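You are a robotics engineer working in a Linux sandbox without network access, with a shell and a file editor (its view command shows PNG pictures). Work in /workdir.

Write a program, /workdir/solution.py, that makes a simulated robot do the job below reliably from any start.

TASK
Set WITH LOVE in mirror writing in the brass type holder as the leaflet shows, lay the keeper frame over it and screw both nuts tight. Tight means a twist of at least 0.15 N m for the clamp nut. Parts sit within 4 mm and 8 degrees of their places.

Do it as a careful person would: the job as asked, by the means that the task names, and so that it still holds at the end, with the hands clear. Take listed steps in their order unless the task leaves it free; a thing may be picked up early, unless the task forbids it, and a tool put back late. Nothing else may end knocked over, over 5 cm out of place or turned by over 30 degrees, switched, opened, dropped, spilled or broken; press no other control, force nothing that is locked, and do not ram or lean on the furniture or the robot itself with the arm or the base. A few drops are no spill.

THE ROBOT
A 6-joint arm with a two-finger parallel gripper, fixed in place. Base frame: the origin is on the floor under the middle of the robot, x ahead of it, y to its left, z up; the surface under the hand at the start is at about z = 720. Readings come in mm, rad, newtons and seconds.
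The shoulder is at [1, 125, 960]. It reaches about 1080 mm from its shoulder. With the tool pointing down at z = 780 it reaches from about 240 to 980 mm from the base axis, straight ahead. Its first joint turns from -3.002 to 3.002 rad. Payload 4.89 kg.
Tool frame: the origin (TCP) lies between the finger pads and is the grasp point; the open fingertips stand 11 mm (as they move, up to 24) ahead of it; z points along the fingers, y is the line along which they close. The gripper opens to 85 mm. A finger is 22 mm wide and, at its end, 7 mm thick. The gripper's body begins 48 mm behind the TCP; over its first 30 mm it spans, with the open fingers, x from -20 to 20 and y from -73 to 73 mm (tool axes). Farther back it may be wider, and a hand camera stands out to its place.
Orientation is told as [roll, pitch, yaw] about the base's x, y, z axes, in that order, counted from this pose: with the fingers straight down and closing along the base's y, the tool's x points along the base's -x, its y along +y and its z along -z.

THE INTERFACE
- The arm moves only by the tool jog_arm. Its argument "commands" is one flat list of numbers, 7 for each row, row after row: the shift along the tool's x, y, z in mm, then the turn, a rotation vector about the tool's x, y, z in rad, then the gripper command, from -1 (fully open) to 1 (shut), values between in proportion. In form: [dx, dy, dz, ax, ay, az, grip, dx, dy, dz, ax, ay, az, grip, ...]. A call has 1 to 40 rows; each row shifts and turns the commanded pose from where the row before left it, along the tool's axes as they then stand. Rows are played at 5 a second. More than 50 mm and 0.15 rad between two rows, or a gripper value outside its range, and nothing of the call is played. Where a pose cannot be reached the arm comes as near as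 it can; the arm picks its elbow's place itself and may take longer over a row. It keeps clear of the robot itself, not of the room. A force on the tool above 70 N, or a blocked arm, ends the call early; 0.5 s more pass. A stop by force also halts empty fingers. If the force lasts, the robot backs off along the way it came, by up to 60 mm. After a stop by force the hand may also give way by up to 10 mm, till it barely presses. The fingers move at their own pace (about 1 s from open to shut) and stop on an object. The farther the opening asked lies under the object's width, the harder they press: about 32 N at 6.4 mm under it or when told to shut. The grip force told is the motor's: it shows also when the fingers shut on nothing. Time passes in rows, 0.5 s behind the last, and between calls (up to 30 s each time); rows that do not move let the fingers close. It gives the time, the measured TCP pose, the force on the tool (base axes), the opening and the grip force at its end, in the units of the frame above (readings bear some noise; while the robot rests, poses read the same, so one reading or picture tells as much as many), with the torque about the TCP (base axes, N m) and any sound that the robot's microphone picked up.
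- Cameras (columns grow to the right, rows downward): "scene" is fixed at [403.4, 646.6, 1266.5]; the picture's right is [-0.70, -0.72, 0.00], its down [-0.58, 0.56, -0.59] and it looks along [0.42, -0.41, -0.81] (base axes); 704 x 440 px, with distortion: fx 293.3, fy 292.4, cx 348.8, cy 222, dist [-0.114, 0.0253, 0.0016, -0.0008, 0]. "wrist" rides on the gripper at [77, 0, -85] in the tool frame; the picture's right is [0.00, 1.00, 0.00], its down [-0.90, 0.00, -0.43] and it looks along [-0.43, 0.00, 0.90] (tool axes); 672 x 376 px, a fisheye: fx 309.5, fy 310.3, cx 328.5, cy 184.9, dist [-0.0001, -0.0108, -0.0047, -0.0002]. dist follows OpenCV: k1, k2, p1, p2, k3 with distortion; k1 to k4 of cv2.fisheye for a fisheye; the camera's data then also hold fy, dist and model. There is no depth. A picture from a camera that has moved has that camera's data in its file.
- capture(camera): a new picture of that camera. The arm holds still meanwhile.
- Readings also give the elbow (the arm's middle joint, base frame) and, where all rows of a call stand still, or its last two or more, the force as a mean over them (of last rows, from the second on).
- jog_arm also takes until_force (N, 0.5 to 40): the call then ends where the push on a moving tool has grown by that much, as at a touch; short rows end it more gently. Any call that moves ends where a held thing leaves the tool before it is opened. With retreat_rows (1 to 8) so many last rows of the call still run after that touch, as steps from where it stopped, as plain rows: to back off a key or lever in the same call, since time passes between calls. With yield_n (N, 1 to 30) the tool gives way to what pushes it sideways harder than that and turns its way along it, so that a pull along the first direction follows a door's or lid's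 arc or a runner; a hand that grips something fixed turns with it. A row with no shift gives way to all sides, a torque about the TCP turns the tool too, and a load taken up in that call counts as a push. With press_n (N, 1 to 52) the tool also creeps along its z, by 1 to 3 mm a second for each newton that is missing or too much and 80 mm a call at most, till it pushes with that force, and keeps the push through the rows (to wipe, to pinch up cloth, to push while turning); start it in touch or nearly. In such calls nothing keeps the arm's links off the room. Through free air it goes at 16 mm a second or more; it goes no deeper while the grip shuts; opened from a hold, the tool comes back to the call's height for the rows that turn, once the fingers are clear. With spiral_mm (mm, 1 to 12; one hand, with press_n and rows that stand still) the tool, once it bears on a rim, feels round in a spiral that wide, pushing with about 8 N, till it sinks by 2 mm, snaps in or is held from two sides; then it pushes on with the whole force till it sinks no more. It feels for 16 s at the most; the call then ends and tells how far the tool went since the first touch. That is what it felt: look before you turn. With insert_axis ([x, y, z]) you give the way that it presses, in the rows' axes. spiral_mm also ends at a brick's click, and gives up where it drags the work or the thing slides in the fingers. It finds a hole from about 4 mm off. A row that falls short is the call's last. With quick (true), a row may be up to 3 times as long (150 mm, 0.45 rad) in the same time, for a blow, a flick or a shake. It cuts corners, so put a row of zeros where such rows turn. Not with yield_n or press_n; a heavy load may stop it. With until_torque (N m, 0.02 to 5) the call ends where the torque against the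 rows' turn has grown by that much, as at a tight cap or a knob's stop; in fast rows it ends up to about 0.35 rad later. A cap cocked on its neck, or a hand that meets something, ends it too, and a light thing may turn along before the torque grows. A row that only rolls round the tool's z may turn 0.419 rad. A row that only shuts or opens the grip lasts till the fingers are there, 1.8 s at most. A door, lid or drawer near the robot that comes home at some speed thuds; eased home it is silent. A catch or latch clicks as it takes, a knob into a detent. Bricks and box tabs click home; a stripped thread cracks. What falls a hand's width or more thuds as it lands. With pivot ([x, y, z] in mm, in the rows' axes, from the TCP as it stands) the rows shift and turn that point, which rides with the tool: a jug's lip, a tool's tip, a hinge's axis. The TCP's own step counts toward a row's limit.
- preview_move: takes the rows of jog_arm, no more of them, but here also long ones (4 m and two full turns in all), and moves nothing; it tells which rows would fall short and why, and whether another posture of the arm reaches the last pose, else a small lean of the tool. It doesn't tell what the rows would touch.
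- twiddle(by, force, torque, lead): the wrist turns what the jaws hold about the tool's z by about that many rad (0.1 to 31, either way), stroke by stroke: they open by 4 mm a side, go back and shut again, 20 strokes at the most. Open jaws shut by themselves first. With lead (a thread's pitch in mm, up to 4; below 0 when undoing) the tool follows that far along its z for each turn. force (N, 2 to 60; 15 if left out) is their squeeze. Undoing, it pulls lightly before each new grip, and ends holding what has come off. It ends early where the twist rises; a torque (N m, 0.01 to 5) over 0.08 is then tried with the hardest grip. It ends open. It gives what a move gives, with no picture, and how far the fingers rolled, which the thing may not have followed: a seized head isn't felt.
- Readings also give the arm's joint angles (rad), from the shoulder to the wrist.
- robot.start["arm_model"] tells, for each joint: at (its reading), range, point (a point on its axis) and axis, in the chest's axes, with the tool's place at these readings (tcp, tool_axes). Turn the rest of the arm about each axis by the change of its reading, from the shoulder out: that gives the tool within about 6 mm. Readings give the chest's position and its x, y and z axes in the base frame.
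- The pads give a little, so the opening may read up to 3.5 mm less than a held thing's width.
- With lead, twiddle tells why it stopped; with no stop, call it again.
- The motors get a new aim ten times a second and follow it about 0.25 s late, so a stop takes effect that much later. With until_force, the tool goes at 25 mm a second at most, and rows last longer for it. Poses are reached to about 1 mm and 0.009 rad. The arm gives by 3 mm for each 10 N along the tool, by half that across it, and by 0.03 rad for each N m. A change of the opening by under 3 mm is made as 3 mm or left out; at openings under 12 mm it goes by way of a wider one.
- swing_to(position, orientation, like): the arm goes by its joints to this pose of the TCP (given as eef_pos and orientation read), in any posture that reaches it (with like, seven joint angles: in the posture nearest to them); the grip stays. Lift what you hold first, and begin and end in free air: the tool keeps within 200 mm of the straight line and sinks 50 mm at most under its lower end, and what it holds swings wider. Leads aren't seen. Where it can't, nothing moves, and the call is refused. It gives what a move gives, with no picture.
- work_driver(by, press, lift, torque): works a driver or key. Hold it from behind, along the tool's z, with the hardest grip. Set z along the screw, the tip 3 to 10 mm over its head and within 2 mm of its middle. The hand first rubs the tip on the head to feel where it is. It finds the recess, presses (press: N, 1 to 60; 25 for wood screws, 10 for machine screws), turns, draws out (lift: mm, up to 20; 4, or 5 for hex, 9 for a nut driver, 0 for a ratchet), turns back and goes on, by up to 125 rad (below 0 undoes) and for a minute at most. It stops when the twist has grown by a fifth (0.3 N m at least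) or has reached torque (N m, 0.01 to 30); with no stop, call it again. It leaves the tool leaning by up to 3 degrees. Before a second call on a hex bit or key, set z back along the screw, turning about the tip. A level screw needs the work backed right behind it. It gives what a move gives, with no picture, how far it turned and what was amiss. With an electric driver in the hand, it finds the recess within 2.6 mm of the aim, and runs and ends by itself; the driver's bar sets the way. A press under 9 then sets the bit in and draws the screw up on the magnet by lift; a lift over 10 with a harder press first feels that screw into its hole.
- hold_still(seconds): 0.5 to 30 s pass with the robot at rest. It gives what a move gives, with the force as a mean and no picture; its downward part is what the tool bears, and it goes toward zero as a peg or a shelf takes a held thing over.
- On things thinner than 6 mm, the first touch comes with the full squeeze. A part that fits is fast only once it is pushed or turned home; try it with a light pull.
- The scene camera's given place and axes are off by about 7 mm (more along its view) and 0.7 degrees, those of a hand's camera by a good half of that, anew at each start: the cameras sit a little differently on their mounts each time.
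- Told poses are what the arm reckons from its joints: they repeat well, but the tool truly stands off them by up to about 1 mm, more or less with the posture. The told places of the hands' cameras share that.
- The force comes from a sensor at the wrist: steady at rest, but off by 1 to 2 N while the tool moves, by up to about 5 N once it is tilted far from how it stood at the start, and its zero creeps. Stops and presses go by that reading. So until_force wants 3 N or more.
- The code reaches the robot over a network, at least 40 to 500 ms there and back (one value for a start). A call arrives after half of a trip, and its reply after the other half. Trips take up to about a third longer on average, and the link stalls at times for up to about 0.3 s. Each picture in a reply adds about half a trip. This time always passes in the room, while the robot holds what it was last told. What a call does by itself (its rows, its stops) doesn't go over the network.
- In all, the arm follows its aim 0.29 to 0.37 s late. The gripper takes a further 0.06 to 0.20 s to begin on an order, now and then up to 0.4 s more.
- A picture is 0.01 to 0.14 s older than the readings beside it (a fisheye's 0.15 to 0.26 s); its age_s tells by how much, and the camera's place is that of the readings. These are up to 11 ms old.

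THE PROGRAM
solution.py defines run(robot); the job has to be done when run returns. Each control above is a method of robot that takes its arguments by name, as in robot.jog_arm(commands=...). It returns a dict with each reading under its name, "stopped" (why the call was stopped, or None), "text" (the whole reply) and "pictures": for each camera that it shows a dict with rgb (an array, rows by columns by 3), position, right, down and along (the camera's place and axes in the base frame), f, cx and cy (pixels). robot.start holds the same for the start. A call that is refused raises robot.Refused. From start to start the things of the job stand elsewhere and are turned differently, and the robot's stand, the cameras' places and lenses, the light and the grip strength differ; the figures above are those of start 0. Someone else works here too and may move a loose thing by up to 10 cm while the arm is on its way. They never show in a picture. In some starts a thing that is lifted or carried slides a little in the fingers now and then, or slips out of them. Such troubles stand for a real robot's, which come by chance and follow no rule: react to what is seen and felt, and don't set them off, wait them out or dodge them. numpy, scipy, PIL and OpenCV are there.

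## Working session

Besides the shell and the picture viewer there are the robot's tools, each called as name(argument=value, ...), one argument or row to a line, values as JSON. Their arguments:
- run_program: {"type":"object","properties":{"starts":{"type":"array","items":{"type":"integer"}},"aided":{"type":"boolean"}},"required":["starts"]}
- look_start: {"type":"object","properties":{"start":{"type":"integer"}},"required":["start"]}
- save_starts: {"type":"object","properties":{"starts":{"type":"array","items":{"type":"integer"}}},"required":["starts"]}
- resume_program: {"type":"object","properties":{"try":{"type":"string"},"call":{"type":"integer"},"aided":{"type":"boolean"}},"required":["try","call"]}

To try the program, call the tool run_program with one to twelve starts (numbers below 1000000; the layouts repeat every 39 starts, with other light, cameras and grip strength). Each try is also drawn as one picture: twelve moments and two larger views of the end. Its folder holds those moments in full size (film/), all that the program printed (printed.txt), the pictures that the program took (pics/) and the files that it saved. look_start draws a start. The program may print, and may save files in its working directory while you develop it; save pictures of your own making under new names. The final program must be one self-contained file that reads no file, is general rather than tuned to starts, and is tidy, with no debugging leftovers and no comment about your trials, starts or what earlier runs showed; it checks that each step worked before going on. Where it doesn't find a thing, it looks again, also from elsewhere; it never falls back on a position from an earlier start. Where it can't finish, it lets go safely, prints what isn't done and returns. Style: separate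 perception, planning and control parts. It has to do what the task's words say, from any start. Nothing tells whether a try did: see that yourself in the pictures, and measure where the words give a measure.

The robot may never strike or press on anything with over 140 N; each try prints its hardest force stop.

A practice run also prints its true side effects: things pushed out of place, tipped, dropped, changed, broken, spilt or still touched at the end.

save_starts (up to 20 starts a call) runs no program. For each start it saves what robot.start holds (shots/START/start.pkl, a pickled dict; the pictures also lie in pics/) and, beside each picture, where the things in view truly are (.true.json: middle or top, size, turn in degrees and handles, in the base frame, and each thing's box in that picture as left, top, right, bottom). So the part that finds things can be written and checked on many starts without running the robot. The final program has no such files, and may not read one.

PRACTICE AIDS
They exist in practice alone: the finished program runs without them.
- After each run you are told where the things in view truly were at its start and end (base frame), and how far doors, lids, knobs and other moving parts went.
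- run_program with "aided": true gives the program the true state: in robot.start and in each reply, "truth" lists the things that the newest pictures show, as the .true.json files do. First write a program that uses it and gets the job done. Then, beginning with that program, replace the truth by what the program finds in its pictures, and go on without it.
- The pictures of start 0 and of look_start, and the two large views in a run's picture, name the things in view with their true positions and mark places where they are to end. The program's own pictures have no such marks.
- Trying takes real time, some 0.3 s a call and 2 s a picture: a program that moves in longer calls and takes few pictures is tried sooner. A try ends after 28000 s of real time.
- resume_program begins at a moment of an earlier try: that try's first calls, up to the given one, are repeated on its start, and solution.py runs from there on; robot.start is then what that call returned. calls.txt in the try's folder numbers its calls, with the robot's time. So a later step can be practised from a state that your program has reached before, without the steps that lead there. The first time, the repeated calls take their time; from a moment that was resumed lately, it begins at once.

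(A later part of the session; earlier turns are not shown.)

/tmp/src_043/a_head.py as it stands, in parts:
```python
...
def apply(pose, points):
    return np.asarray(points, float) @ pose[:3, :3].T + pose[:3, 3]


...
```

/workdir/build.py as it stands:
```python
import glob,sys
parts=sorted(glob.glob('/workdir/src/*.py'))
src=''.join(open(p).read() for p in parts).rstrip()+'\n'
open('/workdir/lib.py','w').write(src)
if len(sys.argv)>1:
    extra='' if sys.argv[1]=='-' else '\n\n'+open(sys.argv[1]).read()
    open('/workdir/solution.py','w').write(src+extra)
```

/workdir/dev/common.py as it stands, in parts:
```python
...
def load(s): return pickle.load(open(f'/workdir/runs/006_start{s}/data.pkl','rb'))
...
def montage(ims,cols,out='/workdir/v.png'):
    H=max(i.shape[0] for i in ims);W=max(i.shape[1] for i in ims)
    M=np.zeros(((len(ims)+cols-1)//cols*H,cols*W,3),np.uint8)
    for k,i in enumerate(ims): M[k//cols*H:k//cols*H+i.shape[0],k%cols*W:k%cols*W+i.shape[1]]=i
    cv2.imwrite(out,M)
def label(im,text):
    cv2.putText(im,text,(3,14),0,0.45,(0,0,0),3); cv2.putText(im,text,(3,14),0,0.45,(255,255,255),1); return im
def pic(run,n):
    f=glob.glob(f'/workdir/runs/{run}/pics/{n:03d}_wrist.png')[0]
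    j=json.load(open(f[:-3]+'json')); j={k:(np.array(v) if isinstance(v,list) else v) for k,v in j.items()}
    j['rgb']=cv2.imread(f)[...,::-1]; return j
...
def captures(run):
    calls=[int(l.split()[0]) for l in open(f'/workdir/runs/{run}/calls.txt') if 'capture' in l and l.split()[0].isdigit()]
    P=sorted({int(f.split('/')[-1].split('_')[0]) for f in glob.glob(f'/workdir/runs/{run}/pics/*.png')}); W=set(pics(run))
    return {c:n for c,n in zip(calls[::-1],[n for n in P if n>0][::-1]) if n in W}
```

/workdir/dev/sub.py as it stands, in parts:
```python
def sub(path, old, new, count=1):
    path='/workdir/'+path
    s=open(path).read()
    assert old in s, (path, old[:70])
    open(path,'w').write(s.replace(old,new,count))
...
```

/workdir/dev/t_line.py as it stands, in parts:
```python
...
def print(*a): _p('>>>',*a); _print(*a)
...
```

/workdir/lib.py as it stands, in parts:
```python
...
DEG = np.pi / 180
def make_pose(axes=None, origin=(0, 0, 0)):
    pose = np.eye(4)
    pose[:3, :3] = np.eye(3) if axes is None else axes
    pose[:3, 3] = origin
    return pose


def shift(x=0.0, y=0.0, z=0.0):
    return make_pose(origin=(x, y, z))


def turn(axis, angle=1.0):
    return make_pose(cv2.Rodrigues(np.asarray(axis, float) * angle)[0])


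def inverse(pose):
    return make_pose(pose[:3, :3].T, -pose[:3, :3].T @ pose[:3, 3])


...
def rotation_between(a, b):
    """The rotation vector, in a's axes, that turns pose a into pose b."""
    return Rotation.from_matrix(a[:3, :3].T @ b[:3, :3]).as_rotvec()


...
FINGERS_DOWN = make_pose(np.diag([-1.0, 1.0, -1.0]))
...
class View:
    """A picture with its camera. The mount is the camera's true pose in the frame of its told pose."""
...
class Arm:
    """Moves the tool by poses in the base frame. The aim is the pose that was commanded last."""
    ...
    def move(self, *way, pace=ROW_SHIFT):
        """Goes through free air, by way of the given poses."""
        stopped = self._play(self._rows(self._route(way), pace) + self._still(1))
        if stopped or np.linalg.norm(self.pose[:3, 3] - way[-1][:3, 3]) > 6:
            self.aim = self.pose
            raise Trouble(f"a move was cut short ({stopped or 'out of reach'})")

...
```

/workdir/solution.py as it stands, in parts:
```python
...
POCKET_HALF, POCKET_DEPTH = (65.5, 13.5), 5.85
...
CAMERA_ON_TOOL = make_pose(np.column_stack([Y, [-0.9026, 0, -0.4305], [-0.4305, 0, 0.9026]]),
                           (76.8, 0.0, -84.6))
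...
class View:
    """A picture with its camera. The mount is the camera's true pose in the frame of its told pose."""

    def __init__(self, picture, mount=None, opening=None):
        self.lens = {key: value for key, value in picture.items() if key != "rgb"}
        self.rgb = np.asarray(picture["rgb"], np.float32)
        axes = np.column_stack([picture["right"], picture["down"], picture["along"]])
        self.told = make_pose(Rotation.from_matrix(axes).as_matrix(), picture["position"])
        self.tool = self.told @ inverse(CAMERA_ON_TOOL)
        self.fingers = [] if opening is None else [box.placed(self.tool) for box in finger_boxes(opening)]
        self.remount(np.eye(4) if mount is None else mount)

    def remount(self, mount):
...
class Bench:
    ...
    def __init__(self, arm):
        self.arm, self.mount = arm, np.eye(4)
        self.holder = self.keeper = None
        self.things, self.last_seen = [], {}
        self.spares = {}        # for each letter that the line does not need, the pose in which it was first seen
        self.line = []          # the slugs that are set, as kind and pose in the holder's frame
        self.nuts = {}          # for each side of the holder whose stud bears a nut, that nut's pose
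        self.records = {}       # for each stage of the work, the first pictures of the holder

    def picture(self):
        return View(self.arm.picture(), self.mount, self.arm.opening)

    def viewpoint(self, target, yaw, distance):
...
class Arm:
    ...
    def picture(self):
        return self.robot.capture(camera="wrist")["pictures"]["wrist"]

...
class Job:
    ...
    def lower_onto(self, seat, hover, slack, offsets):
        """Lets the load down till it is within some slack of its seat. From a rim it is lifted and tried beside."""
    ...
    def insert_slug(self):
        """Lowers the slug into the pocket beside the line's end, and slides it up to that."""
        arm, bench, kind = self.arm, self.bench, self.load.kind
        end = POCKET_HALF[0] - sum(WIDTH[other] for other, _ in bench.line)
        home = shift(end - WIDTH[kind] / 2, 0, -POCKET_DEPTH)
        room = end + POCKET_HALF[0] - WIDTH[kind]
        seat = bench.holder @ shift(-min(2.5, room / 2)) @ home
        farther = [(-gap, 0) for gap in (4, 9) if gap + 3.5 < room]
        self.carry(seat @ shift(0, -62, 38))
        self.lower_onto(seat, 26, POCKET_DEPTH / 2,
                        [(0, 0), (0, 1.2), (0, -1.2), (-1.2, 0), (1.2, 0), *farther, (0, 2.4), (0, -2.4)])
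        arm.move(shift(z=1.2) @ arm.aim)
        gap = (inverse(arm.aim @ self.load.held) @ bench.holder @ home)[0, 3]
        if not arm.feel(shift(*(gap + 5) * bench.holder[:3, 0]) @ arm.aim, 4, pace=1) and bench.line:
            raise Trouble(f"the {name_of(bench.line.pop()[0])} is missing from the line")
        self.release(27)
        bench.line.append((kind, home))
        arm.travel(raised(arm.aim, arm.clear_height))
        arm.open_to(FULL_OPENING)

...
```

```bash
cd /workdir; python3 build.py -; grep -E "SLUG|refit|>>>|take '|holder \[|seen z" runs/045_start343/full.txt | sed "s/^\[\([0-9]*\) [0-9]*s\] */\1 /; s/'ft_force: //; s/'moment: //; s/'//g; s/  */ /g" | cut -c1-110; grep TRUE runs/045_start343/full.txt | sed -n '9,22p' | cut -c1-150
```

```text
22 seen z 743.0 felt 743.8
22 holder [562. 562.4 743.8] -45.01 mount [ -2.3 1.7 -14.6] [2. 8.6 1.7]
82 take W lean 54 open 32.0 span 20.0
102 take W lean 0 open 32 span 20.0
113 SLUG [50.78 0.1 -3.15] [-0.01 0.05 0.11] [[0.4, 0.6, 1.0], [-0.09, 0.05, 0.02]]
115 SLUG [54.59 0.24 -2.15] [-0.01 0.34 0.11] [[-0.2, 1.2, -0.3], [-0.08, 0.07, -0.01]]
121 refit [562.34 562.23 743.8 ] -44.90
130 take I lean 0 open 32 span 20.0
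141 SLUG [35.88 -0.21 -3.25] [-0.11 0.03 0.07] [[-0.1, 0.1, 1.2], [-0.06, 0.03, 0.0]]
143 SLUG [37.72 -0.3 -2.35] [0. 0.03 0.07] [[-0.4, 1.5, 0.4], [-0.05, 0.09, -0.02]]
149 refit [562.6 562.63 743.8 ] -44.93
158 take T lean 0 open 32 span 20.0
171 SLUG [23.8 0.08 -3.62] [-0.06 0.07 0.14] [[0.3, 0.6, 1.1], [-0.08, 0.03, 0.03]]
173 SLUG [26.48 -0.22 -2.62] [-0.06 0.07 0.03] [[-0.5, 1.5, -0.2], [-0.07, 0.05, 0.01]]
179 refit [562.41 562.3 743.8 ] -44.88
188 take H lean 0 open 32 span 20.0
201 SLUG [ 8.12 0.29 -3.62] [-0.08 0.22 -0.02] [[0.1, 0.5, 1.6], [-0.11, 0.03, 0.02]]
203 SLUG [10.88 -0.18 -2.52] [-0.02 0.22 -0.02] [[-0.9, 1.6, 0.1], [-0.09, 0.05, 0.0]]
209 refit [562.56 562.48 743.8 ] -44.92
218 take lean 0 open 26 span 20.0
229 SLUG [-3.29 -0.2 -3.33] [-0.24 0.21 0.01] [[0.5, 0.6, 1.2], [-0.11, 0.08, 0.02]]
231 SLUG [-0.79 -0.07 -2.39] [-0.13 -0.08 0.01] [[-1.3, 1.2, 0.2], [-0.13, 0.05, 0.03]]
237 refit [562.56 562.55 743.8 ] -44.98
246 take L lean 0 open 32 span 20.0
256 SLUG [-13.33 -0.13 -2.81] [ 0.01 -0.08 -0.05] [[0.4, 0.7, 0.6], [-0.12, 0.07, 0.03]]
260 SLUG [-12.76 -0.18 -2.8 ] [ 0. -0.04 -0.04] [[0.6, 0.7, 0.9], [-0.14, 0.16, 0.02]]
265 SLUG [-13.4 -0.1 1.28] [-0.02 -0.03 -0.05] [[0.5, 0.8, -0.2], [-0.17, 0.1, 0.01]]
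270 SLUG [-13.19 -0.32 -2.62] [-0.03 -0.02 -0.05] [[0.6, 0.7, 0.8], [-0.08, 0.06, 0.02]]
274 SLUG [-14.61 -0.07 -2.73] [-0.04 0.01 -0.06] [[0.1, 0.8, 0.9], [-0.15, 0.03, 0.02]]
278 SLUG [-11.98 -0.1 -2.41] [-0.05 -0.01 -0.06] [[0.4, 0.2, 1.0], [-0.06, 0.09, 0.03]]
282 SLUG [-17.14 -0.18 -2.68] [-0.06 0.05 -0.06] [[0.8, 0.7, 1.0], [-0.13, 0.12, 0.01]]
286 SLUG [-22.3 -0.28 -2.55] [-0.07 0.09 -0.06] [[0.6, 0.8, 1.0], [-0.13, 0.11, 0.01]]
290 SLUG [-12.97 2.26 2.89] [-0.07 0.14 -0.05] [[0.6, 1.0, 1.4], [-0.1, 0.03, 0.0]]
294 SLUG [-13.26 -2.28 2.99] [-0.07 0.2 -0.05] [[0.9, 1.0, 1.4], [-0.15, 0.09, 0.02]]
295 >>> Could not yet set the line of type: the letter L does not go down into its place.
315 take L lean 0 open 32 span 20.0
327 SLUG [-13.01 -0.12 -3.15] [-0.11 -0.04 -0.15] [[0.1, 0.8, 1.3], [-0.12, 0.01, 0.02]]
329 SLUG [-10.24 -0.72 -2.46] [-0.16 0.07 -0.15] [[-0.8, 2.6, -0.1], [-0.19, 0.05, 0.02]]
335 refit [562.74 562.54 743.8 ] -45.02
348 take O lean 54 open 32.0 span 20.0
367 take O lean 0 open 32 span 20.0
379 SLUG [-27.57 -0.41 -2.56] [ 0.09 -0.13 0.13] [[0.0, 1.2, 1.3], [-0.15, 0.0, 0.03]]
383 SLUG [-27.51 -0.14 -2.53] [ 0.07 -0.08 0.13] [[0.3, 1.5, 1.2], [-0.19, 0.02, 0.02]]
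388 SLUG [-27.65 1.54 3.41] [ 0.07 -0.03 0.13] [[0.5, 1.1, 0.8], [-0.11, 0.04, 0.03]]
392 SLUG [-27.58 -0.2 -2.57] [0.06 0.03 0.13] [[0.5, 1.6, 1.2], [-0.23, 0.07, 0.01]]
396 SLUG [-29.13 -0.07 -2.43] [0.06 0.09 0.14] [[0.3, 1.5, 0.8], [-0.2, 0.08, 0.02]]
402 SLUG [-27.35 0.3 -2.5 ] [0.05 0.14 0.14] [[0.1, 0.8, 0.7], [-0.12, 0.03, 0.01]]
407 SLUG [-31.58 -0.26 -2.34] [0.05 0.19 0.15] [[0.4, 1.5, 1.0], [-0.16, 0.05, 0.03]]
412 SLUG [-36.59 -0.06 -2.4 ] [0.06 0.23 0.15] [[0.2, 1.1, 1.0], [-0.16, 0.05, 0.01]]
417 SLUG [-28.81 2.91 3.74] [0.06 0.27 0.17] [[0.7, 1.7, 0.9], [-0.18, 0.05, 0.03]]
421 SLUG [-28.02 -1.52 3.34] [0.06 0.31 0.19] [[0.2, 1.5, 1.2], [-0.21, 0.04, 0.03]]
422 >>> Could not yet set the line of type: the letter O does not go down into its place.
442 take O lean 0 open 32 span 20.0
452 SLUG [-27.6 0.18 -3.27] [-0.01 -0. 0.01] [[0.2, 1.0, 1.0], [-0.14, 0.02, 0.02]]
454 SLUG [-25.75 -0.03 -2.47] [-0.01 0.11 0.01] [[-0.5, 2.2, -0.3], [-0.14, 0.09, 0.0]]
460 refit [562.74 562.47 743.8 ] -45.06
469 take V lean 0 open 32 span 20.0
479 SLUG [-44.84 -0.23 -3.36] [0. 0.01 0.04] [[0.7, 1.4, 0.8], [-0.16, 0.05, 0.03]]
481 SLUG [-42.47 -0.65 -2.46] [0. 0.06 0.04] [[-0.7, 1.8, 0.4], [-0.1, 0.03, 0.03]]
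487 refit [562.8 562.58 743.8 ] -44.95
496 take E lean 0 open 32 span 20.0
507 SLUG [-57.98 0.14 -2.11] [0.06 0.03 0.04] [[0.2, 0.8, 1.5], [-0.1, 0.02, 0.02]]
512 SLUG [-57.68 -0.01 -2.18] [0.06 0.05 0.04] [[0.3, 1.0, 1.0], [-0.09, 0.03, 0.02]]
517 SLUG [-58.3 1.14 2.03] [0.05 0.04 0.03] [[0.6, 0.9, 1.1], [-0.08, 0.05, 0.01]]
521 SLUG [-58. -0.52 -2.18] [0.04 0.02 0.04] [[1.0, 1.2, 1.3], [-0.07, 0.06, 0.03]]
525 SLUG [-58.63 0.13 -2.12] [0.04 0.05 0.04] [[0.7, 0.0, 1.0], [-0.06, 0.01, 0.01]]
529 SLUG [-56.49 0.12 -2.34] [0.05 0.06 0.04] [[0.0, 0.6, 1.3], [-0.07, -0.03, 0.03]]
533 SLUG [-57.8 2.58 3.74] [0.04 0.05 0.04] [[0.5, 1.1, 0.9], [-0.1, 0.03, 0.02]]
537 SLUG [-57.99 -2.61 2.15] [0.04 0.04 0.04] [[0.2, 1.0, 1.6], [-0.1, -0.01, 0.02]]
538 >>> Could not yet set the line of type: the letter E does not go down into its place.
548 >>> Not done: set the line of type
[267 506s]     held d [-0.  0.  0.] rot [-0.  0.  0.] sup 0.70 ['TRUE', array([ 2.1, -0.1, -1.8]), 0]
[272 514s]     held d [-0.   0.   0.4] rot [-0.  0. -0.] sup 0.72 ['TRUE', array([ 2.3, -0.2, -2. ]), 0]
[276 522s]     held d [ 0.  -0.  -0.6] rot [-0. -0.  0.] sup 0.72 ['TRUE', array([ 2.5, -0.6, -1.9]), 0]
[280 529s]     held d [0.  0.  0.3] rot [-0.   0.1  0. ] sup 0.71 ['TRUE', array([ 1.9,  0.1, -1.2]), 0]
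[284 536s]     held d [ 0.  0. -0.] rot [-0.  0. -0.] sup 0.70 ['TRUE', array([ 1.7, -0.2, -1.6]), 0]
[288 544s]     held d [-0.   0.   0.1] rot [-0.  0.  0.] sup 0.69 ['TRUE', array([ 2.5, -0.2, -1.7]), 0]
[292 550s]     held d [-0.  0.  0.] rot [-0.   0.1  0. ] sup 0.68 ['TRUE', array([ 1.7, -0.3, -2.4]), 0]
[323 612s]     held d [-0.   0.  -1.8] rot [ 0.   0.1 -0. ] sup 0.72 ['TRUE', array([ 2. , -0.1, -3.9]), 0]
[376 732s]     held d [-0.  -0.1 -2.2] rot [-0.  0.  0.] sup 0.74 ['TRUE', array([ 1.8,  0.2, -3.7]), 0]
[381 742s]     held d [-0.  -0.1 -0.1] rot [-0.   0.1  0. ] sup 0.73 ['TRUE', array([ 1.8, -0.3, -2. ]), 0]
[385 749s]     held d [ 0.  0. -0.] rot [-0.   0.1 -0. ] sup 0.75 ['TRUE', array([ 1.8, -0.3, -1.8]), 0]
[390 757s]     held d [-0. -0. -0.] rot [-0.   0.1  0. ] sup 0.74 ['TRUE', array([ 2. ,  0.4, -1.9]), 0]
[394 764s]     held d [ 0.  0. -0.] rot [-0.   0.1  0. ] sup 0.72 ['TRUE', array([ 2. , -0.3, -2.1]), 0]
[398 771s]     held d [ 0. -0. -0.] rot [-0.  0.  0.] sup 0.76 ['TRUE', array([ 1.5,  0.4, -1.6]), 0]
```

```bash
cd /workdir; cat > dev/c_depth.py <<'EOF'
import re,os,numpy as np
for run in sorted(os.listdir('/workdir/runs')):
    f=f'/workdir/runs/{run}/full.txt'
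    if not os.path.exists(f) or run<'024': continue
    T=open(f).read().splitlines(); kind=None; out={'slug':[],'nut':[],'keeper':[]}; d=[]; first=False; m0=''
    for a,b in zip(T[:-1],T[1:]):
        m=re.search(r"take '(.*)' lean",a)
        if m: kind=m[1] if m[1] in out else 'slug'; first=True
        if 'mount' in a: m0=re.search(r'mount \[(.*?)\]',a)[1].split()[2]
        if 'held d' in a and 'feel' in b:
            out[kind].append(float(re.search(r'left (\S+)',b)[1])-5)
            if first and kind=='slug': d.append(float(re.search(r'held d \[(.*?)\]',a)[1].split()[2]))
            first=False
    if len(out['slug'])>3:
        s=np.array(out['slug']); lo=s[s<4.2]
        print(run[:3],run[9:].rjust(3),'mz',m0.rjust(5),'d %4.1f'%np.median(d),'floor %4.1f %4.1f %4.1f'%(lo.min(),np.median(lo),lo.max()),'rim',sorted(np.round(s[s>=4.2],1).tolist())[:3],'| nut',np.round(out['nut'],1).tolist()[:4],'| kp',np.round(out['keeper'],1).tolist()[:3])
EOF
python3 dev/c_depth.py
```

```text
025  13 mz    9. d  0.2 floor  0.0  0.5  1.6 rim [] | nut [-3.6, 1.1] | kp [-0.6]
025  23 mz   1.7 d  0.5 floor  0.0  0.5  1.7 rim [] | nut [-1.5, -2.3] | kp [0.6]
025  32 mz  -8.6 d  0.2 floor  0.0  1.0  3.6 rim [] | nut [1.2, -2.8] | kp [-0.3]
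025  33 mz  -1.5 d -0.3 floor -0.5  1.2  2.0 rim [] | nut [2.5, -2.1] | kp [-0.5]
025   5 mz   3.2 d  1.1 floor -0.6  0.5  2.1 rim [] | nut [] | kp []
025   8 mz   -8. d  0.0 floor  0.1  0.9  3.9 rim [] | nut [-2.5, -2.3] | kp [-0.6]
026   8 mz       d  0.0 floor  0.5  0.9  1.2 rim [] | nut [] | kp []
030  41 mz   1.3 d  0.5 floor  0.2  0.6  3.7 rim [] | nut [-1.3, -1.6] | kp [0.7]
030  42 mz   6.3 d -0.1 floor  0.1  1.0  1.9 rim [] | nut [-1.9, 2.4] | kp [0.3]
030  43 mz  -3.3 d  0.6 floor -0.2  0.6  0.7 rim [6.3] | nut [] | kp []
030  44 mz   3.8 d  0.0 floor  0.2  1.0  1.7 rim [4.4] | nut [-0.7, -0.5] | kp [0.4]
030  46 mz   7.1 d -0.1 floor  0.2  1.1  2.6 rim [6.4] | nut [3.8, -0.1, 3.3, -0.5] | kp [0.3]
030  49 mz    2. d  0.0 floor  0.0  1.0  1.7 rim [4.4] | nut [-0.9, 3.4, -0.9] | kp [0.3]
030  68 mz   7.4 d  0.2 floor  0.2  0.9  1.3 rim [6.4, 6.4, 6.6] | nut [-1.3, -1.4] | kp [0.2]
033  43 mz    2. d  0.4 floor -0.1  0.5  1.8 rim [6.5, 11.9, 11.9] | nut [-1.8, -1.0] | kp [-0.1]
033  48 mz   2.7 d  0.2 floor  0.3  0.8  1.8 rim [] | nut [-1.2, -1.3] | kp [0.3]
033  50 mz  -2.8 d -0.1 floor -0.1  1.0  2.0 rim [] | nut [-1.3, -1.6] | kp [0.4]
033  53 mz  -0.6 d  0.1 floor  0.2  0.8  2.2 rim [] | nut [-2.0, -1.8] | kp [0.8]
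033  54 mz  -4.8 d  0.1 floor -0.2  0.7  1.2 rim [4.6, 4.7] | nut [-2.2, -2.0] | kp [1.6]
033  55 mz   -2. d -0.2 floor  0.1  1.2  4.1 rim [] | nut [-1.1, -1.4] | kp [0.5]
033  56 mz   -4. d  0.1 floor -0.1  0.6  1.5 rim [] | nut [-1.8, -2.2] | kp [1.1]
033  59 mz   0.9 d  0.5 floor  0.0  0.3  1.4 rim [] | nut [-1.0, -1.7] | kp [16.0, 0.8]
037  64 mz  -1.3 d -0.1 floor  0.5  1.1  2.2 rim [] | nut [-2.6, -1.9] | kp [1.0]
037  65 mz   6.8 d  0.1 floor  0.1  0.9  1.8 rim [] | nut [-1.3, -1.1] | kp [0.2]
037  66 mz   -3. d -0.4 floor -0.4  0.9  2.3 rim [] | nut [-2.5, 0.0] | kp [0.0]
037  67 mz   6.3 d  0.1 floor  0.3  0.8  1.6 rim [] | nut [-2.0, -2.2] | kp [1.4]
037  69 mz   4.4 d  0.0 floor  0.1  0.6  1.5 rim [5.9] | nut [3.8, 3.2, 0.6, -0.7] | kp [0.6]
037  70 mz  -2.5 d  0.2 floor  0.2  0.8  1.7 rim [] | nut [-2.0, -2.1] | kp [0.4]
037  75 mz  -7.7 d  0.1 floor  0.3  0.7  1.7 rim [] | nut [-0.8, -1.1] | kp [0.3]
045 343 mz -14.6 d -1.8 floor  2.2  3.3  3.8 rim [7.2, 7.9, 8.0] | nut [] | kp []
```

```bash
cd /workdir/dev; python3 - <<'EOF'
from common import *
run='044_start5540'; C=captures(run); ims=[]
for c in (187,274,279,304,312,344):
    im=cv2.imread(f'/workdir/runs/{run}/pics/{C[c]:03d}_wrist.png')[130:290,250:410]
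    ims.append(label(cv2.resize(im,None,fx=1.25,fy=1.25),str(c)))
montage(ims,6)
EOF
```

```text
(no output)
```

View /workdir/v.png

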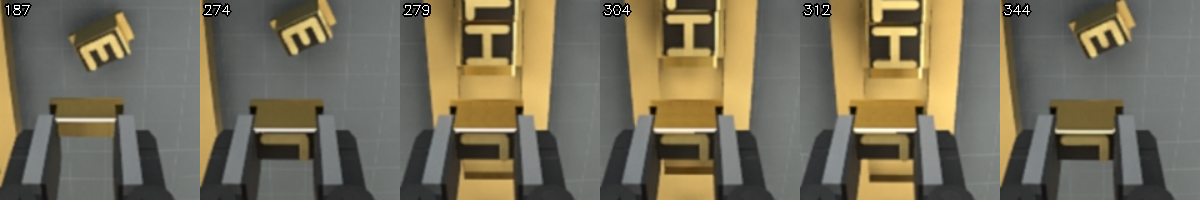

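```bash
cd /workdir/dev; python3 - <<'EOF'
from common import *
import os
D=[]
for s in sorted(os.listdir('/workdir/shots'),key=int):
    st=pickle.load(open(f'/workdir/shots/{s}/start.pkl','rb'))
    tool=make_pose(Rotation.from_euler("xyz", st["orientation"]).as_matrix(), st["eef_pos"]) @ FINGERS_DOWN
    v=View(st['pictures']['wrist']); d=inverse(tool)@v.tool
    D.append([int(s),*d[:3,3],*(rotation_between(np.eye(4),d)/DEG)])
D=np.array(D); print(len(D)); print('sd',D[:,1:].std(0)); print('min',D[:,1:].min(0)); print('max',D[:,1:].max(0)); print(D[:6])
for run in ('044_start343','044_start5540','045_start343','043_start317'):
    C=captures(run); print(run,[View(pic(run,C[c])).tool[:3,3] for c in sorted(C)[1:3]])
EOF
grep -n "CAMERA_ON_TOOL\|view\.tool\|\.tool\b" ../src/[cd]*.py
```

```text
81
sd [0.32 0.29 0.37 0.06 0.06 0.07]
min [-1.73 -0.66 -0.33 -0.16 -0.16 -0.16]
max [0.52 0.59 2.95 0.12 0.12 0.12]
[[ 0.    0.35  0.3  -0.05 -0.06 -0.04 -0.01]
 [ 1.    0.18  0.06 -0.02 -0.07 -0.01 -0.01]
 [ 2.   -0.11 -0.42  0.09  0.04 -0.01  0.05]
 [ 3.    0.39  0.07 -0.22 -0.02  0.06  0.04]
 [ 4.    0.19 -0.17  0.19  0.   -0.01  0.05]
 [ 5.    0.04 -0.03  0.04  0.    0.03  0.04]]
044_start343 [array([560.29, 558.69, 824.92]), array([599.52, 523.02, 824.71])]
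044_start5540 [array([526.18, 521.44, 829.53]), array([565.24, 489.89, 830.36])]
045_start343 [array([560.04, 558.06, 825.17]), array([599.31, 523.3 , 825.14])]
043_start317 [array([734.43, 519.76, 829.58]), array([773.26, 488.13, 829.87])]
../src/c_vision.py:27:        self.tool = self.told @ inverse(CAMERA_ON_TOOL)
../src/c_vision.py:28:        self.fingers = [] if opening is None else [box.placed(self.tool) for box in finger_boxes(opening)]
../src/d_find.py:208:        pose, support = fit_pose([view], shape_of(kind), view.tool @ shift(z=z) @ expected, play,
../src/d_find.py:209:                                 axes=view.tool[:3, :3])
../src/d_find.py:210:        pose = inverse(view.tool) @ pose
../src/dz_bench.py:51:        upright = turn(Z, yaw) @ FINGERS_DOWN @ shift(*-distance * CAMERA_ON_TOOL[:3, 2] - CAMERA_ON_TOOL[:3, 3])
```

```bash
cd /workdir; cat > dev/t_probe.py <<'EOF'
def run(robot):
    arm=Arm(robot)
    def d(r):
        tool=make_pose(Rotation.from_euler("xyz", r["orientation"]).as_matrix(), r["eef_pos"]) @ FINGERS_DOWN
        x=inverse(tool)@View(r['pictures']['wrist']).tool
        return np.round(x[:3,3],2),np.round(rotation_between(np.eye(4),x)/DEG,2)
    print('start',*d(robot.start))
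    for k in range(5):
        arm.move(shift(25,10,-8)@arm.aim@turn(Z,0.4)); r=robot.capture(camera='wrist')
        print(*d(r),np.round(np.array(r['eef_pos'])-arm.pose[:3,3],2)) if 'eef_pos' in r else print(list(r))
    print([k for k in r])
EOF
python3 build.py dev/t_probe.py
```

```text
(no output)
```

run_program(
  starts=[343,5540],
  aided=true,
)

```text
start 343: the program ran to its end; ended at 9 s after 10 calls; force stops 0; side effects: none; picture: runs/046_start343/film.png
truly, at the start (base frame, mm): letter w slug middle [367.0, 505.0, 731.0], turned 35.0 degrees; letter i slug middle [553.0, 492.0, 741.0], turned 180.0 degrees; letter t slug middle [296.0, 634.0, 741.0], turned 180.0 degrees; letter h slug middle [407.0, 605.0, 741.0], turned -75.0 degrees; spacer slug middle [609.0, 442.0, 738.0], turned -19.0 degrees; letter l slug middle [378.0, 732.0, 741.0], turned -45.0 degrees; letter o slug middle [294.0, 744.0, 729.0], turned -52.0 degrees; letter v slug middle [447.0, 527.0, 741.0], turned -9.0 degrees; letter e slug middle [548.0, 428.0, 741.0], turned -42.0 degrees; keeper frame middle [640.0, 640.0, 742.0], turned -45.0 degrees; clamp nut middle [746.0, 478.0, 749.0], turned -45.0 degrees; letter k slug middle [367.0, 651.0, 741.0], turned -45.0 degrees; letter n slug middle [449.0, 661.0, 741.0], turned -45.0 degrees; type holder middle [562.0, 562.0, 745.0], turned -45.0 degrees; type kit board middle [569.0, 569.0, 733.0], turned -45.0 degrees
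truly, at the end (base frame, mm): letter w slug middle [367.0, 505.0, 731.0], turned 35.0 degrees; letter i slug middle [553.0, 492.0, 741.0], turned 180.0 degrees; letter t slug middle [296.0, 634.0, 741.0], turned 180.0 degrees; letter h slug middle [407.0, 605.0, 741.0], turned -75.0 degrees; spacer slug middle [609.0, 442.0, 738.0], turned -19.0 degrees; letter l slug middle [378.0, 732.0, 741.0], turned -45.0 degrees; letter o slug middle [294.0, 744.0, 729.0], turned -52.0 degrees; letter v slug middle [447.0, 527.0, 741.0], turned -9.0 degrees; letter e slug middle [548.0, 428.0, 741.0], turned -42.0 degrees; keeper frame middle [640.0, 640.0, 742.0], turned -45.0 degrees; clamp nut middle [477.0, 746.0, 749.0], turned -45.0 degrees; clamp nut middle [746.0, 478.0, 749.0], turned -45.0 degrees; letter k slug middle [367.0, 651.0, 741.0], turned -45.0 degrees; letter n slug middle [449.0, 661.0, 741.0], turned -45.0 degrees; type holder middle [562.0, 562.0, 745.0], turned -45.0 degrees; type kit board middle [569.0, 569.0, 733.0], turned -45.0 degrees
start [-2.46  0.04  4.94] [0.01 0.03 0.  ]
['stopped', 'text', 'taken', 'truth', 'pictures']
['stopped', 'text', 'taken', 'truth', 'pictures']
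['stopped', 'text', 'taken', 'truth', 'pictures']
['stopped', 'text', 'taken', 'truth', 'pictures']
['stopped', 'text', 'taken', 'truth', 'pictures']
['stopped', 'text', 'taken', 'truth', 'pictures']

start 5540: the program ran to its end; ended at 9 s after 10 calls; force stops 0; side effects: none; picture: runs/046_start5540/film.png
truly, at the start (base frame, mm): letter w slug middle [429.0, 495.0, 741.0], turned 72.0 degrees; letter i slug middle [402.0, 460.0, 741.0], turned 116.0 degrees; letter t slug middle [593.0, 342.0, 741.0], turned 138.0 degrees; letter h slug middle [438.0, 429.0, 741.0], turned 179.0 degrees; spacer slug middle [689.0, 325.0, 738.0], turned 57.0 degrees; letter l slug middle [298.0, 646.0, 741.0], turned -147.0 degrees; letter o slug middle [308.0, 564.0, 741.0], turned 29.0 degrees; letter v slug middle [698.0, 254.0, 731.0], turned -39.0 degrees; letter e slug middle [485.0, 474.0, 741.0], turned -19.0 degrees; keeper frame middle [605.0, 605.0, 742.0], turned -45.0 degrees; clamp nut middle [442.0, 711.0, 749.0], turned -45.0 degrees; clamp nut middle [711.0, 442.0, 749.0], turned -45.0 degrees; letter k slug middle [332.0, 615.0, 741.0], turned -45.0 degrees; letter n slug middle [414.0, 626.0, 741.0], turned -45.0 degrees; type holder middle [527.0, 527.0, 745.0], turned -45.0 degrees; type kit board middle [534.0, 534.0, 733.0], turned -45.0 degrees
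truly, at the end (base frame, mm): letter w slug middle [429.0, 495.0, 741.0], turned 72.0 degrees; letter i slug middle [402.0, 460.0, 741.0], turned 116.0 degrees; letter t slug middle [593.0, 342.0, 741.0], turned 138.0 degrees; letter h slug middle [438.0, 429.0, 741.0], turned 179.0 degrees; spacer slug middle [689.0, 325.0, 738.0], turned 57.0 degrees; letter l slug middle [298.0, 646.0, 741.0], turned -147.0 degrees; letter o slug middle [308.0, 564.0, 741.0], turned 29.0 degrees; letter v slug middle [698.0, 254.0, 731.0], turned -39.0 degrees; letter e slug middle [485.0, 474.0, 741.0], turned -19.0 degrees; keeper frame middle [605.0, 605.0, 742.0], turned -45.0 degrees; clamp nut middle [442.0, 711.0, 749.0], turned -45.0 degrees; clamp nut middle [711.0, 442.0, 749.0], turned -45.0 degrees; letter k slug middle [332.0, 615.0, 741.0], turned -45.0 degrees; letter n slug middle [414.0, 626.0, 741.0], turned -45.0 degrees; type holder middle [527.0, 527.0, 745.0], turned -45.0 degrees; type kit board middle [534.0, 534.0, 733.0], turned -45.0 degrees
start [-0.25  0.39 -0.04] [ 0.06 -0.03 -0.  ]
['stopped', 'text', 'taken', 'truth', 'pictures']
['stopped', 'text', 'taken', 'truth', 'pictures']
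['stopped', 'text', 'taken', 'truth', 'pictures']
['stopped', 'text', 'taken', 'truth', 'pictures']
['stopped', 'text', 'taken', 'truth', 'pictures']
['stopped', 'text', 'taken', 'truth', 'pictures']
```

```bash
cd /workdir/dev; python3 - <<'EOF'
from sub import *
sub(V,'''    """A picture with its camera. The mount is the camera's true pose in the frame of its told pose."""

    def __init__(self, picture, mount=None, opening=None):
''','''    """A picture with its camera. The mount is the camera's true pose in the frame of its told pose."""

    def __init__(self, picture, mount=None, opening=None, place_on_tool=CAMERA_ON_TOOL[:3, 3]):
''')
sub(V,'''        self.tool = self.told @ inverse(CAMERA_ON_TOOL)
''','''        self.tool = self.told @ inverse(make_pose(CAMERA_ON_TOOL[:3, :3], place_on_tool))
''')
sub(B,'''        self.things, self.last_seen = [], {}
''','''        self.things, self.last_seen = [], {}
        self.on_tool = []       # for each picture, the camera's told place in the tool's frame
''')
sub(B,'''        return View(self.arm.picture(), self.mount, self.arm.opening)
''','''        picture = self.arm.picture()
        self.on_tool.append(apply(inverse(self.arm.pose), picture["position"]))
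        return View(picture, self.mount, self.arm.opening, np.median(self.on_tool, axis=0))
''')
sub(G,'self.lower_onto(seat, 26, POCKET_DEPTH / 2,','self.lower_onto(seat, 26, 0.62 * POCKET_DEPTH,')
EOF
cd ..; grep -n "^def apply" -A3 src/a_head.py; python3 build.py -; rm -rf /tmp/src_047; cp -r src /tmp/src_047; md5sum solution.py; awk 'length>120' solution.py | wc -l
```

```text
52:def apply(pose, points):
53-    return np.asarray(points, float) @ pose[:3, :3].T + pose[:3, 3]
54-
55-
fb8c19dc4ab6287cf4c27f432089e0a2  solution.py
0
```

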